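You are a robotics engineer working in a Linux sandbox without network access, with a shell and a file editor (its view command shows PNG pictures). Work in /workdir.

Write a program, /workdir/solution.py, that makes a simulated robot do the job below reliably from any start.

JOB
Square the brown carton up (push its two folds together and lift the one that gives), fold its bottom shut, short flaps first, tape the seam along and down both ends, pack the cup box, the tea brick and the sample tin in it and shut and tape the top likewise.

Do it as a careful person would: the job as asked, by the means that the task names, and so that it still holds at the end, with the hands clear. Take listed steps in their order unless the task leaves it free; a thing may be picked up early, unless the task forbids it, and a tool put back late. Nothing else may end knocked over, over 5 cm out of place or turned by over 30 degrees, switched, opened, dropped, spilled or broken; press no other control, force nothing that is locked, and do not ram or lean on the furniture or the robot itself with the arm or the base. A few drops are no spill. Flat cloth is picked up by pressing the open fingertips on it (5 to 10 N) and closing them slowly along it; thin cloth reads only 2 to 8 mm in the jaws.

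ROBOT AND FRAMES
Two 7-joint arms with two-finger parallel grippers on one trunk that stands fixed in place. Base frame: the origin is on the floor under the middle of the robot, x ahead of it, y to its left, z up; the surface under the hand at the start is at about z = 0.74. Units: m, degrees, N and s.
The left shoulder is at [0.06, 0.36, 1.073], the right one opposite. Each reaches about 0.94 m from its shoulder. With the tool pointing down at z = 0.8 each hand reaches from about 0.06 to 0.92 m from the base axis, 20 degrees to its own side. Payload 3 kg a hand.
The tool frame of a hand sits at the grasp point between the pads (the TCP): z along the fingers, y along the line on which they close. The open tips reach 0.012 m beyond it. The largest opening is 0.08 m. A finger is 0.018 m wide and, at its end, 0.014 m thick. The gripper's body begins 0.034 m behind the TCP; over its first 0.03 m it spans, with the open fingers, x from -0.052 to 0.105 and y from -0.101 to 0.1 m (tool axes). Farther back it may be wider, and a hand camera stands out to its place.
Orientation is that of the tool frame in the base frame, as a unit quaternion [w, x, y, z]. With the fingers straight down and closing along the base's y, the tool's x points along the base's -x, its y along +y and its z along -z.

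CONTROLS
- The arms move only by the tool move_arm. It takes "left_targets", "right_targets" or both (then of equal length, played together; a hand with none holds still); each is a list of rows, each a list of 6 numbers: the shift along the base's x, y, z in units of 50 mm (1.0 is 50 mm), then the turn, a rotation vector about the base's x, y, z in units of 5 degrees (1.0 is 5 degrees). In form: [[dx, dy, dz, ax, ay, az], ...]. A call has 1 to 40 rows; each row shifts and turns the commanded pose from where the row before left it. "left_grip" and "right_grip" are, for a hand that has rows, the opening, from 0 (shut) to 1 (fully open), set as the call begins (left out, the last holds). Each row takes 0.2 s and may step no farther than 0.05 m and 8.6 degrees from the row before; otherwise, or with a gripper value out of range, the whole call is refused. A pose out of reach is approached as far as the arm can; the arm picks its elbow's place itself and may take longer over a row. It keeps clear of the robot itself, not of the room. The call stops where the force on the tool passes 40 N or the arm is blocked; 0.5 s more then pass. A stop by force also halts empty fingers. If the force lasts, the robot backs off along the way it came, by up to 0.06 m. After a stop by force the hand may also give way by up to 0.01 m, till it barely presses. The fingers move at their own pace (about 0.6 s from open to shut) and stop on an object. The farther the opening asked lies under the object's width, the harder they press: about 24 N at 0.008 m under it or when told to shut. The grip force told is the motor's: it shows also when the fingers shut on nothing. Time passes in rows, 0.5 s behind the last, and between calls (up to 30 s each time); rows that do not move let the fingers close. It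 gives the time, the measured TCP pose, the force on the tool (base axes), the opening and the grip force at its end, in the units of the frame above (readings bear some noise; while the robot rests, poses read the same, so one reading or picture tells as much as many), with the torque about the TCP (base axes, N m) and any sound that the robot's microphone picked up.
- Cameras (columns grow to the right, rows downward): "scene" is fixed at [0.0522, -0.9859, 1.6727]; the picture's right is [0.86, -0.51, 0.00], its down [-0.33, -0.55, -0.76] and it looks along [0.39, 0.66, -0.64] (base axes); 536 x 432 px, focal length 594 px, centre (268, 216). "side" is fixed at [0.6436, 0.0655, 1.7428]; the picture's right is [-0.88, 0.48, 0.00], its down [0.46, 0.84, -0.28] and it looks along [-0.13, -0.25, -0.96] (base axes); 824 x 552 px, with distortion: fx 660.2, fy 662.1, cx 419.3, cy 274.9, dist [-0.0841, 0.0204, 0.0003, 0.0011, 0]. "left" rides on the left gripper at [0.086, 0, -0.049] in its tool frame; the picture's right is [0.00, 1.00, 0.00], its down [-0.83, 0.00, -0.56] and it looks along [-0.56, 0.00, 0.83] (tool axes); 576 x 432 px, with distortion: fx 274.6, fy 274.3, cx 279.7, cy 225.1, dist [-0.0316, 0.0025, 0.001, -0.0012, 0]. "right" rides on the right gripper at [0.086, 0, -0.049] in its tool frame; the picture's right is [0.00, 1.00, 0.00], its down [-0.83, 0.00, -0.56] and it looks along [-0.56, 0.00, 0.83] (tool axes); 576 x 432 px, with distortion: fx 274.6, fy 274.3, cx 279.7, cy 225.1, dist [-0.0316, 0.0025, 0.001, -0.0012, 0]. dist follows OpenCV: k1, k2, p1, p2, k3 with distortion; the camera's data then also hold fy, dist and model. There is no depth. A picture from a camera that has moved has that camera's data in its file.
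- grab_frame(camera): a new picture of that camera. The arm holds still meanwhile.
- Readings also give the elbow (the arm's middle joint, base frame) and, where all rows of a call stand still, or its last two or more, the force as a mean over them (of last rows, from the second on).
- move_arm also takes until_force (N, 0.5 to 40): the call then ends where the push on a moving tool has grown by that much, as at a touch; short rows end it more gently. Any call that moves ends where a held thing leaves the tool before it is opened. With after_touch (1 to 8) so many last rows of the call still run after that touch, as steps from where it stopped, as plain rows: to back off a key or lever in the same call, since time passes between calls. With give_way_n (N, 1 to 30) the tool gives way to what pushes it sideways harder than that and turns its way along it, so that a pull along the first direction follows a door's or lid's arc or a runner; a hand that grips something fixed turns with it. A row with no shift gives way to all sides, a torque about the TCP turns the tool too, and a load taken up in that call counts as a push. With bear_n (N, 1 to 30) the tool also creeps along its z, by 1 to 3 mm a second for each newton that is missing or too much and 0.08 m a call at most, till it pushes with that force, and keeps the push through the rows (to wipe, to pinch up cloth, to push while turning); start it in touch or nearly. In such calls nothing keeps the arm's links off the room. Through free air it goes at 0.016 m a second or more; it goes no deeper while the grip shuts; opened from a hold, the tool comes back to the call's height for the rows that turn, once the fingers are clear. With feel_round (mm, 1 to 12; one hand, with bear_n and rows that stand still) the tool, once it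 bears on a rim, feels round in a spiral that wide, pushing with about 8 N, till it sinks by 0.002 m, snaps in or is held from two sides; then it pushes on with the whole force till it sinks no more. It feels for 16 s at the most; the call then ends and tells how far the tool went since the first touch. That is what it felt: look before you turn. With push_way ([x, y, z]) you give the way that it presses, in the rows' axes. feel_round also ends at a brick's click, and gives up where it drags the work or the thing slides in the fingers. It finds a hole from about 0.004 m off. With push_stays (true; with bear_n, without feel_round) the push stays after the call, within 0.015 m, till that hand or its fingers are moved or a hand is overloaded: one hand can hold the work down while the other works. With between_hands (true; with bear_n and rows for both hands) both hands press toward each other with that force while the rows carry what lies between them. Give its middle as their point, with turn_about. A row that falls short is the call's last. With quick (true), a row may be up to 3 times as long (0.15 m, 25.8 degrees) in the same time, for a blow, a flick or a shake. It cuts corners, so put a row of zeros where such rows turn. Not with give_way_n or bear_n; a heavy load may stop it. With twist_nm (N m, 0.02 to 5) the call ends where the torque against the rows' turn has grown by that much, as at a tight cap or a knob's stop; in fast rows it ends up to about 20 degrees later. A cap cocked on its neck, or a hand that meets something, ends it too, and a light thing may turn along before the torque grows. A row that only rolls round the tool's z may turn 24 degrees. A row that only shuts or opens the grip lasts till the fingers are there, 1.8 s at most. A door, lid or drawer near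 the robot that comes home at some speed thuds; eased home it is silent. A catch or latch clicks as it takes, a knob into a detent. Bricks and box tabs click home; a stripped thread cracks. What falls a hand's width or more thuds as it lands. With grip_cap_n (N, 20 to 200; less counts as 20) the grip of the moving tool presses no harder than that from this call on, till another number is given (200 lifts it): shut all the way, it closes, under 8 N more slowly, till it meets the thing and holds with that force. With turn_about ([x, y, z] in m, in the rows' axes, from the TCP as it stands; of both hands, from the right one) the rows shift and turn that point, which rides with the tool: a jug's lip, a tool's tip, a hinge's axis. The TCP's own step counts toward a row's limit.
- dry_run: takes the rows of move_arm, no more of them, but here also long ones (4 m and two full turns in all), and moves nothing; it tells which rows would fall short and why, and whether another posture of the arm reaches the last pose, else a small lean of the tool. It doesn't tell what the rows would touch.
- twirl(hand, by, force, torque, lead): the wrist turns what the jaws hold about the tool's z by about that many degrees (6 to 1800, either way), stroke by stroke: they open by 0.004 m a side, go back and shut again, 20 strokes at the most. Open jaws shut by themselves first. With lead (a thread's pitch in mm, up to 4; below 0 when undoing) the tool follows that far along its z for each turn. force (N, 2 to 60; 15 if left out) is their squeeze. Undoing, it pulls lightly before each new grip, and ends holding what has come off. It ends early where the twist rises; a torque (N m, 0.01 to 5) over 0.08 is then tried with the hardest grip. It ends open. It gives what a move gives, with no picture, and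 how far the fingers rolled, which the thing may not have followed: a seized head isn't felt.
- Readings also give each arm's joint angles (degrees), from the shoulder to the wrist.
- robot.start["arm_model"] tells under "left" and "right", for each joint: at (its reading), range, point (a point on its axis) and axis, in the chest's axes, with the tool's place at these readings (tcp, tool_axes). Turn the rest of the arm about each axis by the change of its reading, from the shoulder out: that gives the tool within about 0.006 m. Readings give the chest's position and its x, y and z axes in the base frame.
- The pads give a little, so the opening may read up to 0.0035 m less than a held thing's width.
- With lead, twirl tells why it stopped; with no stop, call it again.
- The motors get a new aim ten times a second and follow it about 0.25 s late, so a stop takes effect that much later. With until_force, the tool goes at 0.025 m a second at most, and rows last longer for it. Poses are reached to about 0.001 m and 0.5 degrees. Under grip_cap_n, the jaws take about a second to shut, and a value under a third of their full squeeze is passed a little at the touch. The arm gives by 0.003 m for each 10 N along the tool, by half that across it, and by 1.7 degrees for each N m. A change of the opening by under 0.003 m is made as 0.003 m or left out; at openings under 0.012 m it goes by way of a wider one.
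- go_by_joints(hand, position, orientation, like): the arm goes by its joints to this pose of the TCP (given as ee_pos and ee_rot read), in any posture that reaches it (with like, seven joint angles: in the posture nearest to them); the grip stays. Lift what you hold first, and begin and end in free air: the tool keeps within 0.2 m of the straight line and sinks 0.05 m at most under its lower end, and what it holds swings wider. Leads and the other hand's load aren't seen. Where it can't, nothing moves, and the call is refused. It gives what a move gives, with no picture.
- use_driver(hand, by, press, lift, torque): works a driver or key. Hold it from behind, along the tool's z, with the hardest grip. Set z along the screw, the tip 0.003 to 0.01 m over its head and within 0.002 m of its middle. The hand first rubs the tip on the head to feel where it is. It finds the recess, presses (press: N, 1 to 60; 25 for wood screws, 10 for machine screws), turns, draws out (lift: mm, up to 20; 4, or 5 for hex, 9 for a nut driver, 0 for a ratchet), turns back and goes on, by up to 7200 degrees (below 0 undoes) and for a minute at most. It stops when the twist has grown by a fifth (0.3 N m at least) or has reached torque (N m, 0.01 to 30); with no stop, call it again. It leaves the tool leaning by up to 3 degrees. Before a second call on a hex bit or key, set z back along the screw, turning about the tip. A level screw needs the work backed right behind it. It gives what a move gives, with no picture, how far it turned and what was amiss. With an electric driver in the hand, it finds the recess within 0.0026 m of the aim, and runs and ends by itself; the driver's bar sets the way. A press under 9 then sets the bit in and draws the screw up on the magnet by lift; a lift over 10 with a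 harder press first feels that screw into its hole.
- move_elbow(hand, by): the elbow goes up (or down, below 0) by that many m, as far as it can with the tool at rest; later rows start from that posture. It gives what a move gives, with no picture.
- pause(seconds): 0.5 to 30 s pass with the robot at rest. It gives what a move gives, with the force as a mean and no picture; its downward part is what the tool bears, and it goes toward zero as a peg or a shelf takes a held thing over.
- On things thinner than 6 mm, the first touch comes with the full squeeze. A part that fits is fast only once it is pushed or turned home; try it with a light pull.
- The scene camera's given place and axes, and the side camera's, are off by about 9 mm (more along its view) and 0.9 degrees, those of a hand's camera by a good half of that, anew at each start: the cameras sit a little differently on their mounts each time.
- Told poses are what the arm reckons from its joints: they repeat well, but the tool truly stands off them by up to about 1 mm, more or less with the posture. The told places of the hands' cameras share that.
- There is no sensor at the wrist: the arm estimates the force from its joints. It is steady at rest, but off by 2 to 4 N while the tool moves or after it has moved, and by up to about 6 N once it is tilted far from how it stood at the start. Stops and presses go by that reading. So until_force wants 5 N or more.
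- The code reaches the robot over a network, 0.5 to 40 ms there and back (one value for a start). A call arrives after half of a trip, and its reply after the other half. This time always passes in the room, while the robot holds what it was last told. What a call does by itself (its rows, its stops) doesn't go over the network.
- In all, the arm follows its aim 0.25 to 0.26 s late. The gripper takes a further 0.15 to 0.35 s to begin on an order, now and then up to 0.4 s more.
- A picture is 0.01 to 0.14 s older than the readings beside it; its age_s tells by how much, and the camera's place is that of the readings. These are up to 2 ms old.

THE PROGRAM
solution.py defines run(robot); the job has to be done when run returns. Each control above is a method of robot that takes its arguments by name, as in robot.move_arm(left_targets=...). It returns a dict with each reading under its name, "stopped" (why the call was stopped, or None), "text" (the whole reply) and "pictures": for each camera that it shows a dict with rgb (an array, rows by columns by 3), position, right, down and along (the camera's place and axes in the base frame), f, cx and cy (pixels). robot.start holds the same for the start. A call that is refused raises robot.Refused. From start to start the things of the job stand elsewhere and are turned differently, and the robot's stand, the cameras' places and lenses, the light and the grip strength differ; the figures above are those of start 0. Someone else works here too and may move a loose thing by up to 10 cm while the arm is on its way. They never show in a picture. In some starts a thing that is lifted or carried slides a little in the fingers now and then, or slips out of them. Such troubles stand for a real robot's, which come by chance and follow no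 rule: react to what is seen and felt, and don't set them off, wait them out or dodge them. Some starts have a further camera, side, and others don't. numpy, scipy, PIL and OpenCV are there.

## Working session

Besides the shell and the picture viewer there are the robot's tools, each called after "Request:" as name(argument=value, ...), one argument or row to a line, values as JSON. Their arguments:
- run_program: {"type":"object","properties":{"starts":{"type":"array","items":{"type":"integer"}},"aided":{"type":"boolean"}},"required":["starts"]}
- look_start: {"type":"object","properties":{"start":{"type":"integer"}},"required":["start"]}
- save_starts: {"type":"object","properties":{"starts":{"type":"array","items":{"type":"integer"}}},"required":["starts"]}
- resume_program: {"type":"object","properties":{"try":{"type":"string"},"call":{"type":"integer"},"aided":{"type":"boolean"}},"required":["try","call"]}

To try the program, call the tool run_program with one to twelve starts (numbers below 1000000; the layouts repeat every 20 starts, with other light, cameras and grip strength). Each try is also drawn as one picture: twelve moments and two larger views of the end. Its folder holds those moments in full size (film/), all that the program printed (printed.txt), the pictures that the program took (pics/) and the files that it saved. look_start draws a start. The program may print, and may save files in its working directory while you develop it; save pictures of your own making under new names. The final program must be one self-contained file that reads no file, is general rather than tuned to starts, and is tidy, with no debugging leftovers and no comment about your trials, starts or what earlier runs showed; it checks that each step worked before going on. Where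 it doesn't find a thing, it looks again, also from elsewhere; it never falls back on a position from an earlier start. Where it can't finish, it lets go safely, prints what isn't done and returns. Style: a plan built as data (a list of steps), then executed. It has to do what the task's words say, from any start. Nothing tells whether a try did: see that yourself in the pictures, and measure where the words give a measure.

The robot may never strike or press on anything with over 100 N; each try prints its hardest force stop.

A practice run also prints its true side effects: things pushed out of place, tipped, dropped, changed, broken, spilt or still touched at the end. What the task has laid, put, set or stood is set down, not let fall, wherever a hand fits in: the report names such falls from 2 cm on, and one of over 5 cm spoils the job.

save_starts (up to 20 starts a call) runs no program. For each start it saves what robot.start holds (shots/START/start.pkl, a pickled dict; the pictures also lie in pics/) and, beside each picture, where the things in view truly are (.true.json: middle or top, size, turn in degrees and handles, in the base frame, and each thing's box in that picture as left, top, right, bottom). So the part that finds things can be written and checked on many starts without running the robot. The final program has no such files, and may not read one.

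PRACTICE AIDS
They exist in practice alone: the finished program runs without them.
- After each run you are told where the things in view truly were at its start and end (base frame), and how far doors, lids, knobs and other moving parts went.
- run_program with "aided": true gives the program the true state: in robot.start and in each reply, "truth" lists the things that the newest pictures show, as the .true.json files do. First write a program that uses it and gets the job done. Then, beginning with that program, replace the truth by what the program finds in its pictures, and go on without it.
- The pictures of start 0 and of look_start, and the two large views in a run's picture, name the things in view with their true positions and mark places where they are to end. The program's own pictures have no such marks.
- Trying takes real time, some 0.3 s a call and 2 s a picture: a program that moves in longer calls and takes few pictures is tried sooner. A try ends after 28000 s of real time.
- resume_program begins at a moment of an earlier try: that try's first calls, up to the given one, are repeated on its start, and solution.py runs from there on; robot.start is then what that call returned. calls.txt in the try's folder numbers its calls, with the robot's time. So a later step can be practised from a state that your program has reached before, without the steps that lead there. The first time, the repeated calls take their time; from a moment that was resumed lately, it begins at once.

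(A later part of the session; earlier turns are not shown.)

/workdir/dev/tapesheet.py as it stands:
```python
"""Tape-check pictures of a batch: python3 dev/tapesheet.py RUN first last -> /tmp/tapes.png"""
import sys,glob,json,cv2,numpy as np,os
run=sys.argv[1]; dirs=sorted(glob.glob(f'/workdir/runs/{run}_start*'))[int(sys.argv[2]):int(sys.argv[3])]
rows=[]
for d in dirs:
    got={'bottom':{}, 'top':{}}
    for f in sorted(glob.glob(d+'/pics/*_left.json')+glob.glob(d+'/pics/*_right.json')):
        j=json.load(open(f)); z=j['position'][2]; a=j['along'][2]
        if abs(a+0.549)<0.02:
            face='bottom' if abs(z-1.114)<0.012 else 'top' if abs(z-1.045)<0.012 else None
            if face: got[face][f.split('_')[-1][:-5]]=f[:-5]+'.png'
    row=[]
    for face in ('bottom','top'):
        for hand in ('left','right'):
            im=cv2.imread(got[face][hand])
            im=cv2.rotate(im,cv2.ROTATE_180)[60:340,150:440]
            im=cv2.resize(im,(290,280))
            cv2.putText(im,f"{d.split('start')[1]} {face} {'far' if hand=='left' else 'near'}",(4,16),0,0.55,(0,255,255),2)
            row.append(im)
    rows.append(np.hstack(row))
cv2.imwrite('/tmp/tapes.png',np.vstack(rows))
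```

View /workdir/runs/103_start139/film.png

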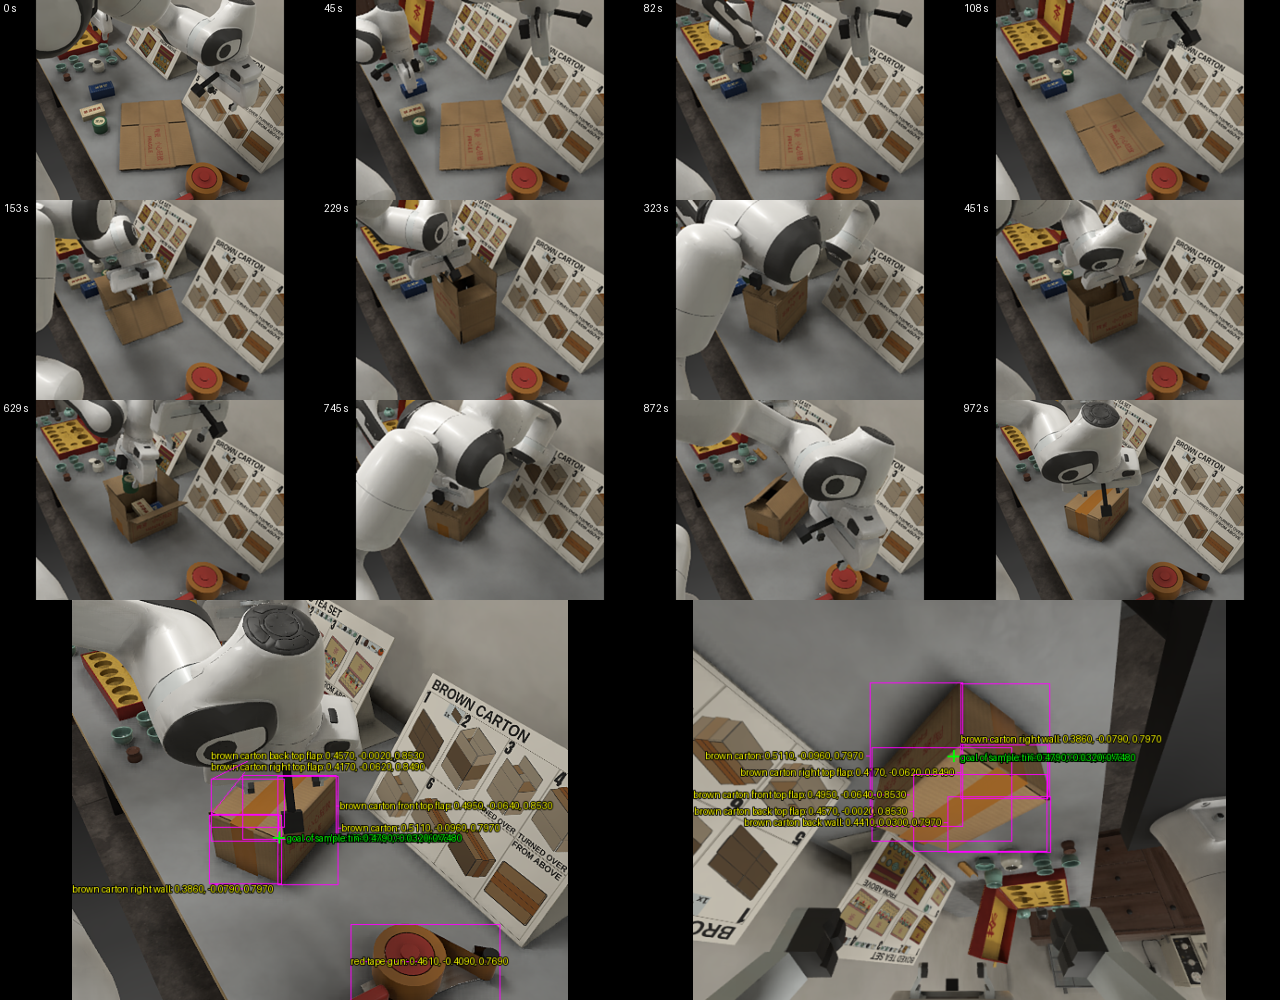

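Request:
run_program(
  starts=[140,141,142,143,144,145,146,147,148,149],
)

```text
start 140: the program ran to its end; ended at 751 s after 360 calls; force stops 0; side effects: cup box was let fall 4 cm into its place; sample tin was let fall 4 cm into its place; picture: runs/104_start140/film.png
truly, at the start (base frame, m): brown carton middle [0.513, -0.225, 0.742], turned -171.0 degrees; cup box middle [0.471, 0.122, 0.762], turned -135.0 degrees; brown carton inside top [0.504, -0.177, 0.813], turned -171.0 degrees; tea brick middle [0.636, 0.083, 0.753], turned 57.0 degrees; sample tin middle [0.515, -0.01, 0.762], turned -36.0 degrees; small caddy middle [0.473, 0.265, 0.765], turned 90.0 degrees; leaflet middle [0.804, 0.23, 0.873], turned -90.0 degrees; celadon strainer middle [0.555, 0.295, 0.752], turned 90.0 degrees; bamboo scoop middle [0.623, 0.34, 0.747], turned -90.0 degrees; brown carton left top flap middle [0.557, -0.307, 0.748], turned to 0.0 degrees (shut 90.0, open 0.0); brown carton front top flap middle [0.528, -0.316, 0.742], turned to 0.0 degrees (shut 90.0, open 0.0); caddy stopper middle [0.473, 0.34, 0.751], turned 90.0 degrees; brown carton left wall middle [0.542, -0.221, 0.748], turned to 2.0 degrees (shut 90.0, open 0.0); brown carton back top flap middle [0.39, -0.338, 0.751], turned to 0.0 degrees (shut 90.0, open 0.0); brown carton left bottom flap middle [0.528, -0.134, 0.748], turned to 0.0 degrees (shut 90.0, open 0.0); celadon pitcher middle [0.555, 0.39, 0.766], turned -90.0 degrees
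truly, at the end (base frame, m): brown carton middle [0.523, -0.097, 0.797], turned -154.0 degrees; cup box middle [0.519, -0.021, 0.769], turned 27.0 degrees; brown carton inside top [0.491, -0.033, 0.748], turned -154.0 degrees; tea brick middle [0.482, -0.035, 0.801], turned 118.0 degrees; sample tin middle [0.441, -0.068, 0.769], turned -9.0 degrees; brown carton right top flap middle [0.428, -0.062, 0.849], turned to 90.0 degrees (shut 90.0, open 0.0); brown carton left top flap middle [0.548, -0.006, 0.849], turned to 90.0 degrees (shut 90.0, open 0.0); brown carton front top flap middle [0.507, -0.065, 0.853], turned to 90.3 degrees (shut 90.0, open 0.0); brown carton back top flap middle [0.47, -0.003, 0.853], turned to 90.3 degrees (shut 90.0, open 0.0); brown carton right wall middle [0.397, -0.079, 0.797], turned to 87.7 degrees (shut 90.0, open 0.0); brown carton left wall middle [0.579, 0.011, 0.797], turned to 87.7 degrees (shut 90.0, open 0.0); brown carton back wall middle [0.454, 0.029, 0.797], turned to 92.3 degrees (shut 90.0, open 0.0); small caddy middle [0.473, 0.265, 0.765], turned 90.0 degrees; celadon strainer middle [0.555, 0.295, 0.752], turned 90.0 degrees; brown carton left bottom flap middle [0.548, -0.006, 0.745], turned to 89.7 degrees (shut 90.0, open 0.0); leaflet middle [0.804, 0.23, 0.873], turned -90.0 degrees
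truly, parts that move: brown carton left top flap turns from 90 (shut) to 0 (open) degrees: 0 at the start, -2 to 144 on the way, 90 at the end; brown carton front top flap turns from 90 (shut) to 0 (open) degrees: 0 at the start, -97.5 to 90.3 on the way, 90.3 at the end; brown carton left wall turns from 90 (shut) to 0 (open) degrees: 2 at the start, 2 to 135 on the way, 87.7 at the end; brown carton back top flap turns from 90 (shut) to 0 (open) degrees: 0 at the start, -97.8 to 90.3 on the way, 90.3 at the end; brown carton left bottom flap turns from 90 (shut) to 0 (open) degrees: 0 at the start, 0 to 149.5 on the way, 89.7 at the end; brown carton right top flap turns from 90 (shut) to 0 (open) degrees: -0 at the start, -4 to 142.9 on the way, 90 at the end; brown carton back wall turns from 90 (shut) to 0 (open) degrees: 178 at the start, 45 to 178 on the way, 92.3 at the end; brown carton back bottom flap turns from 90 (shut) to 0 (open) degrees: 0 at the start, -0.3 to 90.4 on the way, 90 at the end
All steps are done.

start 141: the program ran to its end; ended at 983 s after 456 calls; force stops 0; side effects: none; picture: runs/104_start141/film.png
truly, at the start (base frame, m): brown carton middle [0.546, -0.034, 0.742], turned -115.0 degrees; cup box middle [0.459, 0.288, 0.762], turned 7.0 degrees; brown carton inside top [0.501, -0.014, 0.813], turned -115.0 degrees; tea brick middle [0.612, 0.246, 0.753], turned 105.0 degrees; sample tin middle [0.501, 0.175, 0.762], turned 63.0 degrees; small caddy middle [0.573, 0.415, 0.765], turned 90.0 degrees; celadon cup middle [0.495, 0.47, 0.755], turned 90.0 degrees; clay lid rest middle [0.42, 0.425, 0.753], turned 90.0 degrees; brown carton back bottom flap middle [0.405, -0.123, 0.751], turned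 to 0.0 degrees (shut 90.0, open 0.0); brown carton back wall middle [0.488, -0.161, 0.751], turned to 178.0 degrees (shut 90.0, open 0.0); caddy stopper middle [0.573, 0.49, 0.751], turned 90.0 degrees; brown carton front bottom flap middle [0.463, 0.004, 0.742], turned to 0.0 degrees (shut 90.0, open 0.0); brown carton left bottom flap middle [0.479, 0.03, 0.748], turned to 0.0 degrees (shut 90.0, open 0.0); brown carton left wall middle [0.559, -0.007, 0.748], turned to 2.0 degrees (shut 90.0, open 0.0); celadon strainer middle [0.655, 0.445, 0.752], turned 90.0 degrees; brown carton right bottom flap middle [0.396, -0.152, 0.744], turned to -0.0 degrees (shut 90.0, open 0.0)
truly, at the end (base frame, m): brown carton middle [0.525, -0.095, 0.797], turned -153.0 degrees; cup box middle [0.462, -0.042, 0.769], turned 27.0 degrees; brown carton inside top [0.493, -0.031, 0.748], turned -153.0 degrees; tea brick middle [0.498, -0.029, 0.801], turned -64.0 degrees; sample tin middle [0.543, -0.003, 0.769], turned 90.0 degrees; brown carton left top flap middle [0.55, -0.003, 0.849], turned to 90.0 degrees (shut 90.0, open 0.0); brown carton right top flap middle [0.431, -0.061, 0.849], turned to 90.0 degrees (shut 90.0, open 0.0); brown carton back top flap middle [0.472, -0.001, 0.853], turned to 90.3 degrees (shut 90.0, open 0.0); brown carton front top flap middle [0.509, -0.063, 0.853], turned to 90.3 degrees (shut 90.0, open 0.0); brown carton left wall middle [0.581, 0.014, 0.797], turned to 87.7 degrees (shut 90.0, open 0.0); brown carton right wall middle [0.399, -0.078, 0.797], turned to 87.7 degrees (shut 90.0, open 0.0); brown carton back wall middle [0.455, 0.031, 0.797], turned to 92.3 degrees (shut 90.0, open 0.0); brown carton left bottom flap middle [0.55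, -0.003, 0.745], turned to 89.7 degrees (shut 90.0, open 0.0); brown carton back bottom flap middle [0.472, -0.001, 0.742], turned to 90.0 degrees (shut 90.0, open 0.0); brown carton front bottom flap middle [0.509, -0.063, 0.742], turned to 90.0 degrees (shut 90.0, open 0.0); red tape gun middle [0.558, -0.388, 0.769], turned -12.0 degrees
truly, parts that move: brown carton back bottom flap turns from 90 (shut) to 0 (open) degrees: 0 at the start, -0.1 to 90.4 on the way, 90 at the end; brown carton back wall turns from 90 (shut) to 0 (open) degrees: 178 at the start, 45 to 178 on the way, 92.3 at the end; brown carton front bottom flap turns from 90 (shut) to 0 (open) degrees: 0 at the start, 0 to 90.4 on the way, 90 at the end; brown carton left bottom flap turns from 90 (shut) to 0 (open) degrees: 0 at the start, 0 to 150.1 on the way, 89.7 at the end; brown carton left wall turns from 90 (shut) to 0 (open) degrees: 2 at the start, 2 to 135 on the way, 87.7 at the end; brown carton right bottom flap turns from 90 (shut) to 0 (open) degrees: -0 at the start, -0 to 149.9 on the way, 89.7 at the end; brown carton right wall turns from 90 (shut) to 0 (open) degrees: 2 at the start, 2 to 135 on the way, 87.7 at the end; brown carton right top flap turns from 90 (shut) to 0 (open) degrees: -0 at the start, -1.4 to 143.9 on the way, 90 at the end
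All steps are done.

start 142: the program ran to its end; ended at 749 s after 355 calls; force stops 0; side effects: cup box was let fall 4 cm into its place; sample tin was let fall 4 cm into its place; picture: runs/104_start142/film.png
truly, at the start (base frame, m): brown carton middle [0.546, -0.23, 0.742], turned -164.0 degrees; cup box middle [0.606, -0.028, 0.762], turned -166.0 degrees; brown carton inside top [0.533, -0.182, 0.813], turned -164.0 degrees; tea brick middle [0.457, -0.019, 0.753], turned -98.0 degrees; sample tin middle [0.467, 0.098, 0.762], turned 72.0 degrees; brown carton left top flap middle [0.599, -0.306, 0.748], turned to 0.0 degrees (shut 90.0, open 0.0); brown carton front top flap middle [0.571, -0.318, 0.742], turned to 0.0 degrees (shut 90.0, open 0.0); red tape gun middle [0.56, -0.545, 0.769], turned 11.0 degrees; brown carton back top flap middle [0.436, -0.355, 0.751], turned to 0.0 degrees (shut 90.0, open 0.0); brown carton left wall middle [0.575, -0.222, 0.748], turned to 2.0 degrees (shut 90.0, open 0.0); leaflet middle [0.854, 0.23, 0.873], turned -90.0 degrees; leaflet middle [0.839, -0.339, 0.873], turned -89.0 degrees; brown carton back wall middle [0.411, -0.267, 0.751], turned to 178.0 degrees (shut 90.0, open 0.0); celadon strainer middle [0.605, 0.295, 0.752], turned 90.0 degrees; small caddy middle [0.523, 0.265, 0.765], turned 90.0 degrees; bamboo scoop middle [0.673, 0.34, 0.747], turned -90.0 degrees
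truly, at the end (base frame, m): brown carton middle [0.523, -0.097, 0.797], turned -153.0 degrees; cup box middle [0.525, -0.019, 0.77], turned 26.0 degrees; brown carton inside top [0.491, -0.033, 0.748], turned -153.0 degrees; tea brick middle [0.481, -0.037, 0.801], turned -62.0 degrees; sample tin middle [0.437, -0.064, 0.769], turned -5.0 degrees; brown carton left top flap middle [0.548, -0.005, 0.849], turned to 90.0 degrees (shut 90.0, open 0.0); brown carton right top flap middle [0.429, -0.062, 0.849], turned to 90.0 degrees (shut 90.0, open 0.0); brown carton back top flap middle [0.47, -0.003, 0.853], turned to 90.3 degrees (shut 90.0, open 0.0); brown carton front top flap middle [0.507, -0.065, 0.853], turned to 90.3 degrees (shut 90.0, open 0.0); brown carton left wall middle [0.58, 0.012, 0.797], turned to 87.7 degrees (shut 90.0, open 0.0); brown carton right wall middle [0.398, -0.079, 0.797], turned to 87.7 degrees (shut 90.0, open 0.0); brown carton back wall middle [0.454, 0.029, 0.797], turned to 92.3 degrees (shut 90.0, open 0.0); small caddy middle [0.523, 0.265, 0.765], turned 90.0 degrees; brown carton left bottom flap middle [0.548, -0.005, 0.745], turned to 89.7 degrees (shut 90.0, open 0.0); celadon strainer middle [0.605, 0.295, 0.752], turned 90.0 degrees; brown carton back bottom flap middle [0.47, -0.003, 0.742], turned to 90.0 degrees (shut 90.0, open 0.0)
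truly, parts that move: brown carton left top flap turns from 90 (shut) to 0 (open) degrees: 0 at the start, -1.6 to 143.8 on the way, 90 at the end; brown carton front top flap turns from 90 (shut) to 0 (open) degrees: 0 at the start, -97 to 90.3 on the way, 90.3 at the end; brown carton back top flap turns from 90 (shut) to 0 (open) degrees: 0 at the start, -98 to 90.3 on the way, 90.3 at the end; brown carton left wall turns from 90 (shut) to 0 (open) degrees: 2 at the start, 2 to 135 on the way, 87.7 at the end; brown carton back wall turns from 90 (shut) to 0 (open) degrees: 178 at the start, 45 to 178 on the way, 92.3 at the end; brown carton back bottom flap turns from 90 (shut) to 0 (open) degrees: 0 at the start, -0.4 to 90.4 on the way, 90 at the end; brown carton right bottom flap turns from 90 (shut) to 0 (open) degrees: -0 at the start, -0 to 149.9 on the way, 89.7 at the end; brown carton front bottom flap turns from 90 (shut) to 0 (open) degrees: 0 at the start, 0 to 90.3 on the way, 90 at the end
All steps are done.

start 143: the program ran to its end; ended at 733 s after 357 calls; force stops 0; side effects: cup box was let fall 4 cm into its place; picture: runs/104_start143/film.png
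truly, at the start (base frame, m): brown carton middle [0.537, 0.001, 0.742], turned -110.0 degrees; cup box middle [0.384, 0.186, 0.762], turned 69.0 degrees; brown carton inside top [0.491, 0.018, 0.813], turned -110.0 degrees; tea brick middle [0.489, 0.195, 0.753], turned -63.0 degrees; sample tin middle [0.638, 0.195, 0.762], turned 50.0 degrees; small caddy middle [0.523, 0.415, 0.765], turned 90.0 degrees; celadon strainer middle [0.605, 0.445, 0.752], turned 90.0 degrees; caddy stopper middle [0.523, 0.49, 0.751], turned 90.0 degrees; celadon cup middle [0.445, 0.47, 0.755], turned 90.0 degrees; celadon pitcher middle [0.605, 0.54, 0.766], turned -90.0 degrees; bamboo scoop middle [0.673, 0.49, 0.747], turned -90.0 degrees; brown carton back wall middle [0.489, -0.13, 0.751], turned to 178.0 degrees (shut 90.0, open 0.0); clay lid rest middle [0.37, 0.425, 0.753], turned 90.0 degrees; brown carton back bottom flap middle [0.403, -0.099, 0.751], turned to 0.0 degrees (shut 90.0, open 0.0); celadon cup middle [0.445, 0.55, 0.755], turned 90.0 degrees; brown carton right wall middle [0.479, -0.159, 0.744], turned to 2.0 degrees (shut 90.0, open 0.0)
truly, at the end (base frame, m): brown carton middle [0.524, -0.091, 0.797], turned -153.0 degrees; cup box middle [0.516, -0.018, 0.769], turned -153.0 degrees; brown carton inside top [0.491, -0.027, 0.748], turned -153.0 degrees; tea brick middle [0.483, -0.032, 0.802], turned -64.0 degrees; sample tin middle [0.433, -0.049, 0.769], turned -13.0 degrees; brown carton right top flap middle [0.429, -0.057, 0.849], turned to 90.0 degrees (shut 90.0, open 0.0); brown carton left top flap middle [0.548, 0.001, 0.849], turned to 90.0 degrees (shut 90.0, open 0.0); brown carton front top flap middle [0.507, -0.059, 0.853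], turned to 90.3 degrees (shut 90.0, open 0.0); brown carton back top flap middle [0.469, 0.003, 0.853], turned to 90.3 degrees (shut 90.0, open 0.0); brown carton left wall middle [0.579, 0.018, 0.797], turned to 87.6 degrees (shut 90.0, open 0.0); brown carton right wall middle [0.398, -0.074, 0.797], turned to 87.6 degrees (shut 90.0, open 0.0); brown carton back wall middle [0.453, 0.035, 0.797], turned to 92.4 degrees (shut 90.0, open 0.0); red tape gun middle [0.489, -0.32, 0.769], turned 6.0 degrees; brown carton left bottom flap middle [0.548, 0.001, 0.745], turned to 89.7 degrees (shut 90.0, open 0.0); brown carton front bottom flap middle [0.507, -0.059, 0.742], turned to 90.0 degrees (shut 90.0, open 0.0); brown carton back bottom flap middle [0.469, 0.003, 0.742], turned to 90.0 degrees (shut 90.0, open 0.0)
truly, parts that move: brown carton back wall turns from 90 (shut) to 0 (open) degrees: 178 at the start, 45 to 178 on the way, 92.4 at the end; brown carton back bottom flap turns from 90 (shut) to 0 (open) degrees: 0 at the start, -0.6 to 90.3 on the way, 90 at the end; brown carton right wall turns from 90 (shut) to 0 (open) degrees: 2 at the start, 2 to 135 on the way, 87.6 at the end; brown carton right bottom flap turns from 90 (shut) to 0 (open) degrees: -0 at the start, -0 to 149.1 on the way, 89.7 at the end; brown carton back top flap turns from 90 (shut) to 0 (open) degrees: 0 at the start, -97.3 to 90.4 on the way, 90.3 at the end; brown carton left bottom flap turns from 90 (shut) to 0 (open) degrees: 0 at the start, 0 to 149.2 on the way, 89.7 at the end; brown carton front bottom flap turns from 90 (shut) to 0 (open) degrees: 0 at the start, -0.1 to 90.3 on the way, 90 at the end; brown carton left wall turns from 90 (shut) to 0 (open) degrees: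 2 at the start, 2 to 135 on the way, 87.6 at the end
make room for the carton: the tea brick is not where it was seen
All steps are done.

start 144: the program ran to its end; ended at 737 s after 352 calls; force stops 0; side effects: cup box was let fall 4 cm into its place; sample tin was let fall 3 cm into its place; picture: runs/104_start144/film.png
truly, at the start (base frame, m): brown carton middle [0.436, -0.173, 0.742], turned -62.0 degrees; cup box middle [0.354, 0.088, 0.762], turned -161.0 degrees; brown carton inside top [0.392, -0.196, 0.813], turned -62.0 degrees; tea brick middle [0.478, 0.023, 0.753], turned 61.0 degrees; sample tin middle [0.589, 0.126, 0.762], turned 29.0 degrees; brown carton back wall middle [0.501, -0.296, 0.751], turned to 178.0 degrees (shut 90.0, open 0.0); brown carton back top flap middle [0.582, -0.253, 0.751], turned to 0.0 degrees (shut 90.0, open 0.0); brown carton back bottom flap middle [0.421, -0.339, 0.751], turned to 0.0 degrees (shut 90.0, open 0.0); brown carton front top flap middle [0.516, -0.13, 0.742], turned to 0.0 degrees (shut 90.0, open 0.0); brown carton left wall middle [0.421, -0.146, 0.748], turned to 2.0 degrees (shut 90.0, open 0.0); brown carton left top flap middle [0.499, -0.105, 0.748], turned to 0.0 degrees (shut 90.0, open 0.0); brown carton front bottom flap middle [0.355, -0.216, 0.742], turned to 0.0 degrees (shut 90.0, open 0.0); leaflet middle [0.854, 0.23, 0.873], turned -90.0 degrees; small caddy middle [0.523, 0.265, 0.765], turned 90.0 degrees; red tape gun middle [0.521, -0.528, 0.769], turned 16.0 degrees; brown carton left bottom flap middle [0.344, -0.187, 0.748], turned to 0.0 degrees (shut 90.0, open 0.0)
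truly, at the end (base frame, m): brown carton middle [0.523, -0.095, 0.797], turned -153.0 degrees; cup box middle [0.519, -0.022, 0.769], turned -153.0 degrees; brown carton inside top [0.49, -0.032, 0.748], turned -153.0 degrees; tea brick middle [0.482, -0.037, 0.801], turned -63.0 degrees; sample tin middle [0.433, -0.061, 0.769], turned -44.0 degrees; brown carton right top flap middle [0.428, -0.062, 0.849], turned to 90.0 degrees (shut 90.0, open 0.0); brown carton left top flap middle [0.547, -0.004, 0.849], turned to 90.0 degrees (shut 90.0, open 0.0); brown carton front top flap middle [0.507, -0.064, 0.853], turned to 90.3 degrees (shut 90.0, open 0.0); brown carton back top flap middle [0.469, -0.002, 0.853], turned to 90.3 degrees (shut 90.0, open 0.0); brown carton right wall middle [0.397, -0.079, 0.797], turned to 87.7 degrees (shut 90.0, open 0.0); brown carton left wall middle [0.578, 0.014, 0.797], turned to 87.7 degrees (shut 90.0, open 0.0); brown carton back wall middle [0.453, 0.03, 0.797], turned to 92.3 degrees (shut 90.0, open 0.0); small caddy middle [0.523, 0.265, 0.765], turned 90.0 degrees; brown carton left bottom flap middle [0.547, -0.004, 0.745], turned to 89.7 degrees (shut 90.0, open 0.0); celadon strainer middle [0.605, 0.295, 0.752], turned 90.0 degrees; brown carton front bottom flap middle [0.507, -0.064, 0.742], turned to 90.0 degrees (shut 90.0, open 0.0)
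truly, parts that move: brown carton back wall turns from 90 (shut) to 0 (open) degrees: 178 at the start, 45 to 178 on the way, 92.3 at the end; brown carton back top flap turns from 90 (shut) to 0 (open) degrees: 0 at the start, -97.7 to 90.3 on the way, 90.3 at the end; brown carton back bottom flap turns from 90 (shut) to 0 (open) degrees: 0 at the start, 0 to 90.4 on the way, 90 at the end; brown carton front top flap turns from 90 (shut) to 0 (open) degrees: 0 at the start, -98 to 90.3 on the way, 90.3 at the end; brown carton left wall turns from 90 (shut) to 0 (open) degrees: 2 at the start, 2 to 135 on the way, 87.7 at the end; brown carton left top flap turns from 90 (shut) to 0 (open) degrees: 0 at the start, -2.3 to 143.9 on the way, 90 at the end; brown carton front bottom flap turns from 90 (shut) to 0 (open) degrees: 0 at the start, 0 to 90.4 on the way, 90 at the end; brown carton left bottom flap turns from 90 (shut) to 0 (open) degrees: 0 at the start, 0 to 149.6 on the way, 89.7 at the end
All steps are done.

start 145: the program ran to its end; ended at 733 s after 346 calls; force stops 0; side effects: cup box was let fall 2 cm into its place; sample tin was let fall 4 cm into its place; picture: runs/104_start145/film.png
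truly, at the start (base frame, m): brown carton middle [0.433, 0.02, 0.742], turned -72.0 degrees; cup box middle [0.402, 0.328, 0.762], turned -169.0 degrees; brown carton inside top [0.386, 0.005, 0.813], turned -72.0 degrees; tea brick middle [0.498, 0.201, 0.753], turned -138.0 degrees; sample tin middle [0.643, 0.142, 0.762], turned -63.0 degrees; leaflet middle [0.776, -0.161, 0.873], turned -99.0 degrees; brown carton back top flap middle [0.563, -0.085, 0.751], turned to 0.0 degrees (shut 90.0, open 0.0); small caddy middle [0.473, 0.415, 0.765], turned 90.0 degrees; caddy stopper middle [0.473, 0.49, 0.751], turned 90.0 degrees; celadon strainer middle [0.555, 0.445, 0.752], turned 90.0 degrees; brown carton back wall middle [0.476, -0.113, 0.751], turned to 178.0 degrees (shut 90.0, open 0.0); celadon cup middle [0.395, 0.47, 0.755], turned 90.0 degrees; celadon pitcher middle [0.555, 0.54, 0.766], turned -90.0 degrees; celadon cup middle [0.395, 0.55, 0.755], turned 90.0 degrees; bamboo scoop middle [0.623, 0.49, 0.747], turned -90.0 degrees; clay lid rest middle [0.32, 0.425, 0.753], turned 90.0 degrees
truly, at the end (base frame, m): brown carton middle [0.516, -0.075, 0.797], turned -153.0 degrees; cup box middle [0.51, 0.001, 0.769], turned 26.0 degrees; brown carton inside top [0.483, -0.011, 0.748], turned -153.0 degrees; tea brick middle [0.474, -0.014, 0.801], turned 117.0 degrees; sample tin middle [0.428, -0.039, 0.769], turned -111.0 degrees; brown carton left top flap middle [0.541, 0.016, 0.849], turned to 90.0 degrees (shut 90.0, open 0.0); brown carton right top flap middle [0.421, -0.041, 0.849], turned to 90.0 degrees (shut 90.0, open 0.0); brown carton back top flap middle [0.462, 0.019, 0.853], turned to 90.3 degrees (shut 90.0, open 0.0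); brown carton front top flap middle [0.5, -0.043, 0.853], turned to 90.3 degrees (shut 90.0, open 0.0); brown carton left wall middle [0.572, 0.033, 0.797], turned to 87.7 degrees (shut 90.0, open 0.0); brown carton right wall middle [0.39, -0.058, 0.797], turned to 87.7 degrees (shut 90.0, open 0.0); brown carton back wall middle [0.446, 0.051, 0.797], turned to 92.3 degrees (shut 90.0, open 0.0); red tape gun middle [0.477, -0.306, 0.769], turned -6.0 degrees; brown carton left bottom flap middle [0.541, 0.016, 0.745], turned to 89.7 degrees (shut 90.0, open 0.0); brown carton back bottom flap middle [0.462, 0.019, 0.742], turned to 90.0 degrees (shut 90.0, open 0.0); brown carton front bottom flap middle [0.5, -0.043, 0.742], turned to 90.0 degrees (shut 90.0, open 0.0)
truly, parts that move: brown carton back top flap turns from 90 (shut) to 0 (open) degrees: 0 at the start, -98 to 90.3 on the way, 90.3 at the end; brown carton back wall turns from 90 (shut) to 0 (open) degrees: 178 at the start, 45 to 178 on the way, 92.3 at the end; brown carton back bottom flap turns from 90 (shut) to 0 (open) degrees: 0 at the start, -0.3 to 90.4 on the way, 90 at the end; brown carton right bottom flap turns from 90 (shut) to 0 (open) degrees: -0 at the start, -0 to 150.4 on the way, 89.7 at the end; brown carton right wall turns from 90 (shut) to 0 (open) degrees: 2 at the start, 2 to 135.1 on the way, 87.7 at the end; brown carton left wall turns from 90 (shut) to 0 (open) degrees: 2 at the start, 2 to 135.1 on the way, 87.7 at the end; brown carton left top flap turns from 90 (shut) to 0 (open) degrees: 0 at the start, -1.6 to 143.8 on the way, 90 at the end; brown carton left bottom flap turns from 90 (shut) to 0 (open) degrees: 0 at the start, 0 to 150.1 on the way, 89.7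 at the end
All steps are done.

start 146: the program ran to its end; ended at 716 s after 350 calls; force stops 0; side effects: cup box was let fall 3 cm into its place; sample tin was let fall 4 cm into its place; picture: runs/104_start146/film.png
truly, at the start (base frame, m): cup box middle [0.391, 0.145, 0.762], turned -85.0 degrees; brown carton inside top [0.341, -0.214, 0.813], turned -69.0 degrees; tea brick middle [0.484, 0.025, 0.753], turned 131.0 degrees; sample tin middle [0.585, 0.166, 0.762], turned -101.0 degrees; brown carton back top flap middle [0.523, -0.293, 0.751], turned to 0.0 degrees (shut 90.0, open 0.0); leaflet middle [0.75, -0.264, 0.873], turned -95.0 degrees; brown carton back wall middle [0.437, -0.327, 0.751], turned to 178.0 degrees (shut 90.0, open 0.0); red tape gun middle [0.457, -0.536, 0.769], turned 1.0 degrees; small caddy middle [0.473, 0.265, 0.765], turned 90.0 degrees; brown carton back bottom flap middle [0.352, -0.36, 0.751], turned to 0.0 degrees (shut 90.0, open 0.0); celadon strainer middle [0.555, 0.295, 0.752], turned 90.0 degrees; brown carton front top flap middle [0.472, -0.163, 0.742], turned to 0.0 degrees (shut 90.0, open 0.0); leaflet middle [0.804, 0.23, 0.873], turned -90.0 degrees; brown carton left top flap middle [0.457, -0.136, 0.748], turned to 0.0 degrees (shut 90.0, open 0.0); bamboo scoop middle [0.623, 0.34, 0.747], turned -90.0 degrees; caddy stopper middle [0.473, 0.34, 0.751], turned 90.0 degrees
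truly, at the end (base frame, m): brown carton middle [0.5, -0.11, 0.797], turned -153.0 degrees; cup box middle [0.491, -0.039, 0.769], turned 27.0 degrees; brown carton inside top [0.467, -0.046, 0.748], turned -153.0 degrees; tea brick middle [0.459, -0.048, 0.802], turned 117.0 degrees; sample tin middle [0.41, -0.077, 0.769], turned -135.0 degrees; brown carton left top flap middle [0.524, -0.019, 0.849], turned to 90.0 degrees (shut 90.0, open 0.0); brown carton right top flap middle [0.405, -0.076, 0.849], turned to 90.0 degrees (shut 90.0, open 0.0); brown carton back top flap middle [0.446, -0.016, 0.853], turned to 90.3 degrees (shut 90.0, open 0.0); brown carton front top flap middle [0.483, -0.078, 0.853], turned to 90.3 degrees (shut 90.0, open 0.0); brown carton right wall middle [0.374, -0.094, 0.797], turned to 87.7 degrees (shut 90.0, open 0.0); brown carton left wall middle [0.555, -0.001, 0.797], turned to 87.7 degrees (shut 90.0, open 0.0); brown carton back wall middle [0.43, 0.015, 0.797], turned to 92.3 degrees (shut 90.0, open 0.0); small caddy middle [0.473, 0.265, 0.765], turned 90.0 degrees; brown carton left bottom flap middle [0.524, -0.018, 0.745], turned to 89.7 degrees (shut 90.0, open 0.0); celadon strainer middle [0.555, 0.295, 0.752], turned 90.0 degrees; brown carton front bottom flap middle [0.483, -0.078, 0.742], turned to 90.0 degrees (shut 90.0, open 0.0)
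truly, parts that move: brown carton back top flap turns from 90 (shut) to 0 (open) degrees: 0 at the start, -96.9 to 90.3 on the way, 90.3 at the end; brown carton back wall turns from 90 (shut) to 0 (open) degrees: 178 at the start, 45 to 178 on the way, 92.3 at the end; brown carton back bottom flap turns from 90 (shut) to 0 (open) degrees: 0 at the start, -0.6 to 90.4 on the way, 90 at the end; brown carton front top flap turns from 90 (shut) to 0 (open) degrees: 0 at the start, -98.2 to 90.4 on the way, 90.3 at the end; brown carton left top flap turns from 90 (shut) to 0 (open) degrees: 0 at the start, -1.4 to 144.2 on the way, 90 at the end; brown carton left wall turns from 90 (shut) to 0 (open) degrees: 2 at the start, 2 to 135 on the way, 87.7 at the end; brown carton left bottom flap turns from 90 (shut) to 0 (open) degrees: 0 at the start, 0 to 149.4 on the way, 89.7 at the end; brown carton front bottom flap turns from 90 (shut) to 0 (open) degrees: 0 at the start, 0 to 90.4 on the way, 90 at the end
make room for the carton: the tea brick is not in the fingers
All steps are done.

start 147: the program ran to its end; ended at 788 s after 393 calls; force stops 1, the hardest at 47 N; side effects: cup box was let fall 3 cm into its place; sample tin was let fall 4 cm into its place; picture: runs/104_start147/film.png
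truly, at the start (base frame, m): brown carton middle [0.553, -0.133, 0.742], turned -88.0 degrees; cup box middle [0.451, 0.045, 0.762], turned 121.0 degrees; brown carton inside top [0.504, -0.135, 0.813], turned -88.0 degrees; tea brick middle [0.56, 0.068, 0.753], turned -93.0 degrees; sample tin middle [0.645, 0.033, 0.762], turned -83.0 degrees; small caddy middle [0.573, 0.265, 0.765], turned 90.0 degrees; celadon strainer middle [0.655, 0.295, 0.752], turned 90.0 degrees; caddy stopper middle [0.573, 0.34, 0.751], turned 90.0 degrees; brown carton back wall middle [0.558, -0.273, 0.751], turned to 178.0 degrees (shut 90.0, open 0.0); brown carton right wall middle [0.56, -0.303, 0.744], turned to 2.0 degrees (shut 90.0, open 0.0); red tape gun middle [0.553, -0.468, 0.769], turned 6.0 degrees; celadon cup middle [0.495, 0.32, 0.755], turned 90.0 degrees; brown carton back top flap middle [0.65, -0.27, 0.751], turned to 0.0 degrees (shut 90.0, open 0.0); celadon pitcher middle [0.655, 0.39, 0.766], turned -90.0 degrees; bamboo scoop middle [0.723, 0.34, 0.747], turned -90.0 degrees; brown carton right bottom flap middle [0.472, -0.306, 0.744], turned to -0.0 degrees (shut 90.0, open 0.0)
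truly, at the end (base frame, m): brown carton middle [0.522, -0.095, 0.797], turned -154.0 degrees; cup box middle [0.518, -0.022, 0.769], turned -154.0 degrees; brown carton inside top [0.49, -0.031, 0.748], turned -154.0 degrees; tea brick middle [0.483, -0.036, 0.801], turned -64.0 degrees; sample tin middle [0.437, -0.061, 0.769], turned -117.0 degrees; brown carton left top flap middle [0.548, -0.004, 0.849], turned to 90.0 degrees (shut 90.0, open 0.0); brown carton right top flap middle [0.428, -0.06, 0.849], turned to 90.0 degrees (shut 90.0, open 0.0); brown carton back top flap middle [0.469, -0.001, 0.853], turned to 90.3 degrees (shut 90.0, open 0.0); brown carton front top flap middle [0.506, -0.063, 0.853], turned to 90.3 degrees (shut 90.0, open 0.0); brown carton left wall middle [0.579, 0.013, 0.797], turned to 87.6 degrees (shut 90.0, open 0.0); brown carton right wall middle [0.397, -0.077, 0.797], turned to 87.6 degrees (shut 90.0, open 0.0); brown carton back wall middle [0.453, 0.031, 0.797], turned to 92.4 degrees (shut 90.0, open 0.0); small caddy middle [0.573, 0.265, 0.765], turned 90.0 degrees; brown carton left bottom flap middle [0.548, -0.004, 0.745], turned to 89.7 degrees (shut 90.0, open 0.0); brown carton right bottom flap middle [0.428, -0.06, 0.745], turned to 89.7 degrees (shut 90.0, open 0.0); celadon strainer middle [0.655, 0.295, 0.752], turned 90.0 degrees
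truly, parts that move: brown carton back wall turns from 90 (shut) to 0 (open) degrees: 178 at the start, 45 to 178 on the way, 92.4 at the end; brown carton right wall turns from 90 (shut) to 0 (open) degrees: 2 at the start, 2 to 135 on the way, 87.6 at the end; brown carton back top flap turns from 90 (shut) to 0 (open) degrees: 0 at the start, -97.3 to 90.3 on the way, 90.3 at the end; brown carton right bottom flap turns from 90 (shut) to 0 (open) degrees: -0 at the start, -0 to 149.8 on the way, 89.7 at the end; brown carton back bottom flap turns from 90 (shut) to 0 (open) degrees: 0 at the start, -0.6 to 90.4 on the way, 90 at the end; brown carton front bottom flap turns from 90 (shut) to 0 (open) degrees: 0 at the start, -0.2 to 90.3 on the way, 90 at the end; brown carton left bottom flap turns from 90 (shut) to 0 (open) degrees: 0 at the start, 0 to 149.4 on the way, 89.7 at the end; brown carton right top flap turns from 90 (shut) to 0 (open) degrees: -0 at the start, -3.4 to 143.6 on the way, 90 at the end
make room for the carton: the cup box is not in the fingers
pack the cup box: stopped in row 7 (left hand): the force on the tool passed its limit at 47 N (the readings are from after the stop); the commanded pose is now the measured one
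All steps are done.

start 148: the program ran to its end; ended at 681 s after 324 calls; force stops 1, the hardest at 40 N; side effects: sample tin was let fall 2 cm into its place; picture: runs/104_start148/film.png
truly, at the start (base frame, m): brown carton middle [0.483, 0.077, 0.742], turned -83.0 degrees; cup box middle [0.354, 0.256, 0.762], turned 41.0 degrees; brown carton inside top [0.434, 0.07, 0.813], turned -83.0 degrees; tea brick middle [0.471, 0.273, 0.753], turned 115.0 degrees; sample tin middle [0.657, 0.276, 0.762], turned -41.0 degrees; clay lid rest middle [0.37, 0.425, 0.753], turned 90.0 degrees; small caddy middle [0.523, 0.415, 0.765], turned 90.0 degrees; celadon cup middle [0.445, 0.47, 0.755], turned 90.0 degrees; brown carton back wall middle [0.501, -0.062, 0.751], turned to 178.0 degrees (shut 90.0, open 0.0); brown carton right wall middle [0.505, -0.092, 0.744], turned to 2.0 degrees (shut 90.0, open 0.0); brown carton back bottom flap middle [0.41, -0.074, 0.751], turned to 0.0 degrees (shut 90.0, open 0.0); brown carton right bottom flap middle [0.418, -0.103, 0.744], turned to -0.0 degrees (shut 90.0, open 0.0); celadon cup middle [0.37, 0.51, 0.755], turned 90.0 degrees; brown carton back top flap middle [0.591, -0.05, 0.751], turned to 0.0 degrees (shut 90.0, open 0.0); brown carton right top flap middle [0.591, -0.081, 0.744], turned to -0.0 degrees (shut 90.0, open 0.0); caddy stopper middle [0.523, 0.49, 0.751], turned 90.0 degrees
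truly, at the end (base frame, m): brown carton middle [0.525, -0.095, 0.797], turned -153.0 degrees; cup box middle [0.517, -0.022, 0.769], turned -153.0 degrees; brown carton inside top [0.492, -0.031, 0.748], turned -153.0 degrees; tea brick middle [0.483, -0.037, 0.801], turned 117.0 degrees; sample tin middle [0.438, -0.064, 0.769], turned -108.0 degrees; brown carton left top flap middle [0.55, -0.004, 0.849], turned to 90.0 degrees (shut 90.0, open 0.0); brown carton right top flap middle [0.43, -0.061, 0.849], turned to 90.0 degrees (shut 90.0, open 0.0); brown carton back top flap middle [0.471, -0.002, 0.853], turned to 90.3 degrees (shut 90.0, open 0.0); brown carton front top flap middle [0.509, -0.064, 0.853], turned to 90.3 degrees (shut 90.0, open 0.0); brown carton left wall middle [0.581, 0.013, 0.797], turned to 87.6 degrees (shut 90.0, open 0.0); brown carton right wall middle [0.399, -0.078, 0.797], turned to 87.6 degrees (shut 90.0, open 0.0); brown carton back wall middle [0.455, 0.03, 0.797], turned to 92.4 degrees (shut 90.0, open 0.0); brown carton left bottom flap middle [0.55, -0.004, 0.745], turned to 89.7 degrees (shut 90.0, open 0.0); brown carton back bottom flap middle [0.471, -0.002, 0.742], turned to 90.0 degrees (shut 90.0, open 0.0); red tape gun middle [0.481, -0.408, 0.769], turned 0.0 degrees; brown carton front bottom flap middle [0.509, -0.064, 0.742], turned to 90.0 degrees (shut 90.0, open 0.0)
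truly, parts that move: brown carton back wall turns from 90 (shut) to 0 (open) degrees: 178 at the start, 45 to 178 on the way, 92.4 at the end; brown carton right wall turns from 90 (shut) to 0 (open) degrees: 2 at the start, 2 to 135 on the way, 87.6 at the end; brown carton back bottom flap turns from 90 (shut) to 0 (open) degrees: 0 at the start, -0.1 to 90.4 on the way, 90 at the end; brown carton right bottom flap turns from 90 (shut) to 0 (open) degrees: -0 at the start, -0 to 149.8 on the way, 89.7 at the end; brown carton back top flap turns from 90 (shut) to 0 (open) degrees: 0 at the start, -99.8 to 90.3 on the way, 90.3 at the end; brown carton right top flap turns from 90 (shut) to 0 (open) degrees: -0 at the start, -4.1 to 143.5 on the way, 90 at the end; brown carton left bottom flap turns from 90 (shut) to 0 (open) degrees: 0 at the start, 0 to 150.3 on the way, 89.7 at the end; brown carton left wall turns from 90 (shut) to 0 (open) degrees: 2 at the start, 2 to 135 on the way, 87.6 at the end
open its top wide: stopped in row 10 (left hand): the force on the tool passed its limit at 40 N (the readings are from after the stop); the commanded pose is now the measured one
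All steps are done.

start 149: the program ran to its end; ended at 672 s after 318 calls; force stops 0; side effects: cup box was let fall 2 cm into its place; sample tin was let fall 3 cm into its place; picture: runs/104_start149/film.png
truly, at the start (base frame, m): brown carton middle [0.494, -0.015, 0.742], turned -83.0 degrees; cup box middle [0.445, 0.173, 0.762], turned -141.0 degrees; brown carton inside top [0.444, -0.021, 0.813], turned -83.0 degrees; tea brick middle [0.65, 0.197, 0.753], turned 31.0 degrees; sample tin middle [0.755, 0.118, 0.762], turned -88.0 degrees; brown carton back top flap middle [0.601, -0.144, 0.751], turned to 0.0 degrees (shut 90.0, open 0.0); brown carton back wall middle [0.51, -0.154, 0.751], turned to 178.0 degrees (shut 90.0, open 0.0); brown carton right wall middle [0.513, -0.184, 0.744], turned to 2.0 degrees (shut 90.0, open 0.0); brown carton front top flap middle [0.584, -0.005, 0.742], turned to 0.0 degrees (shut 90.0, open 0.0); brown carton left top flap middle [0.577, 0.025, 0.748], turned to 0.0 degrees (shut 90.0, open 0.0); brown carton back bottom flap middle [0.419, -0.165, 0.751], turned to 0.0 degrees (shut 90.0, open 0.0); brown carton left wall middle [0.49, 0.015, 0.748], turned to 2.0 degrees (shut 90.0, open 0.0); brown carton right bottom flap middle [0.427, -0.194, 0.744], turned to -0.0 degrees (shut 90.0, open 0.0); small caddy middle [0.573, 0.365, 0.765], turned 90.0 degrees; brown carton front bottom flap middle [0.403, -0.026, 0.742], turned to 0.0 degrees (shut 90.0, open 0.0); clay lid rest middle [0.42, 0.375, 0.753], turned 90.0 degrees
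truly, at the end (base frame, m): brown carton middle [0.525, -0.093, 0.797], turned -153.0 degrees; cup box middle [0.52, -0.019, 0.769], turned 27.0 degrees; brown carton inside top [0.492, -0.03, 0.748], turned -153.0 degrees; tea brick middle [0.483, -0.035, 0.801], turned 118.0 degrees; sample tin middle [0.438, -0.061, 0.769], turned 163.0 degrees; brown carton left top flap middle [0.549, -0.002, 0.849], turned to 90.0 degrees (shut 90.0, open 0.0); brown carton right top flap middle [0.43, -0.06, 0.849], turned to 90.0 degrees (shut 90.0, open 0.0); brown carton back top flap middle [0.47, 0.0, 0.853], turned to 90.3 degrees (shut 90.0, open 0.0); brown carton front top flap middle [0.509, -0.062, 0.853], turned to 90.3 degrees (shut 90.0, open 0.0); brown carton left wall middle [0.58, 0.016, 0.797], turned to 87.6 degrees (shut 90.0, open 0.0); brown carton right wall middle [0.399, -0.078, 0.797], turned to 87.6 degrees (shut 90.0, open 0.0); brown carton back wall middle [0.454, 0.031, 0.797], turned to 92.4 degrees (shut 90.0, open 0.0); brown carton left bottom flap middle [0.549, -0.002, 0.745], turned to 89.7 degrees (shut 90.0, open 0.0); brown carton back bottom flap middle [0.47, 0.0, 0.742], turned to 90.0 degrees (shut 90.0, open 0.0); brown carton front bottom flap middle [0.509, -0.062, 0.742], turned to 90.0 degrees (shut 90.0, open 0.0); small caddy middle [0.573, 0.365, 0.765], turned 90.0 degrees
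truly, parts that move: brown carton back top flap turns from 90 (shut) to 0 (open) degrees: 0 at the start, -95.9 to 90.3 on the way, 90.3 at the end; brown carton back wall turns from 90 (shut) to 0 (open) degrees: 178 at the start, 45 to 178 on the way, 92.4 at the end; brown carton right wall turns from 90 (shut) to 0 (open) degrees: 2 at the start, 2 to 135 on the way, 87.6 at the end; brown carton front top flap turns from 90 (shut) to 0 (open) degrees: 0 at the start, -97.1 to 90.3 on the way, 90.3 at the end; brown carton left top flap turns from 90 (shut) to 0 (open) degrees: 0 at the start, -1.8 to 143.8 on the way, 90 at the end; brown carton back bottom flap turns from 90 (shut) to 0 (open) degrees: 0 at the start, -0.2 to 90.3 on the way, 90 at the end; brown carton left wall turns from 90 (shut) to 0 (open) degrees: 2 at the start, 2 to 135 on the way, 87.6 at the end; brown carton right bottom flap turns from 90 (shut) to 0 (open) degrees: -0 at the start, -0 to 149.8 on the way, 89.7 at the end
All steps are done.
```

```bash
cd /workdir && python3 dev/tapesheet.py 104 0 5 && cp /tmp/tapes.png /tmp/tapesC.png; python3 dev/tapesheet.py 104 5 10 && cp /tmp/tapes.png /tmp/tapesD.png; cmp solution.py final_103.py && echo same; awk '{print}' runs/104_start147/calls.txt | sed -n '205,275p' | tr '\n' ';'; ls runs/104_start147/pics | grep png | tr '\n' ' '
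```

```text
same
205 397.4 s move_arm;206 399.2 s move_arm;207 400.8 s move_arm;208 402.2 s move_arm;209 402.2 s grab_frame;210 402.2 s grab_frame;211 407.4 s move_arm;212 408.9 s move_arm;213 412.6 s move_arm;214 413.9 s move_arm;215 415.1 s move_arm;216 416.6 s move_arm;217 419.1 s move_arm;218 419.1 s grab_frame;219 419.1 s grab_frame;220 425.1 s move_arm;221 426.6 s move_arm;222 430.4 s move_arm;223 431.7 s move_arm;224 433.6 s move_arm;225 435.1 s move_arm;226 437.6 s move_arm;227 439.6 s go_by_joints;228 439.6 s grab_frame;229 439.6 s grab_frame;230 443.8 s move_arm;231 445.1 s move_arm;232 450.2 s move_arm;233 456.7 s pause;234 459.2 s move_arm;235 460.5 s move_arm;236 461.8 s go_by_joints;237 461.9 s grab_frame;238 461.9 s grab_frame;239 466.5 s move_arm;240 468.0 s move_arm;241 468.0 s grab_frame;242 469.6 s move_arm;243 471.9 s move_arm;244 473.4 s move_arm;245 474.5 s pause;246 475.8 s move_arm;247 477.3 s move_arm;248 480.2 s move_arm;249 481.7 s move_arm;250 483.9 s move_arm;251 485.8 s move_arm;252 486.7 s move_arm;253 489.6 s move_arm;254 492.3 s move_arm;255 493.3 s move_arm;256 494.8 s move_arm;257 495.9 s move_arm;258 498.4 s move_arm;259 498.4 s grab_frame;260 498.5 s grab_frame;261 502.5 s move_arm;262 504.0 s move_arm;263 505.1 s pause;264 508.4 s move_arm;265 509.9 s move_arm;266 510.8 s move_arm;267 512.9 s move_arm;268 513.0 s grab_frame;269 513.0 s grab_frame;270 516.4 s move_arm;271 517.9 s move_arm;272 517.9 s grab_frame;273 519.5 s move_arm;274 521.9 s move_arm;275 523.4 s move_arm;000_left.png 000_right.png 000_scene.png 000_side.png 002_left.png 003_right.png 005_left.png 006_right.png 009_left.png 010_right.png 012_left.png 013_right.png 017_left.png 030_left.png 034_left.png 050_left.png 067_left.png 084_left.png 085_right.png 094_left.png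 095_right.png 138_left.png 140_right.png 149_left.png 150_right.png 160_left.png 161_right.png 170_left.png 171_right.png 181_left.png 182_right.png 190_left.png 191_right.png 194_right.png 208_right.png 235_left.png 236_right.png 239_left.png 240_right.png 247_left.png 248_right.png 257_left.png 258_right.png 268_left.png 269_right.png 278_left.png 279_right.png 282_left.png 301_left.png 302_right.png 311_left.png 312_right.png 315_left.png 330_left.png 331_right.png 334_left.png 348_left.png 349_right.png 352_left.png 367_left.png 368_right.png 378_left.png 379_right.png 389_left.png 390_right.png 397_left.png 398_right.png 401_right.png 414_right.png 439_left.png 440_right.png 443_left.png 444_right.png 
```

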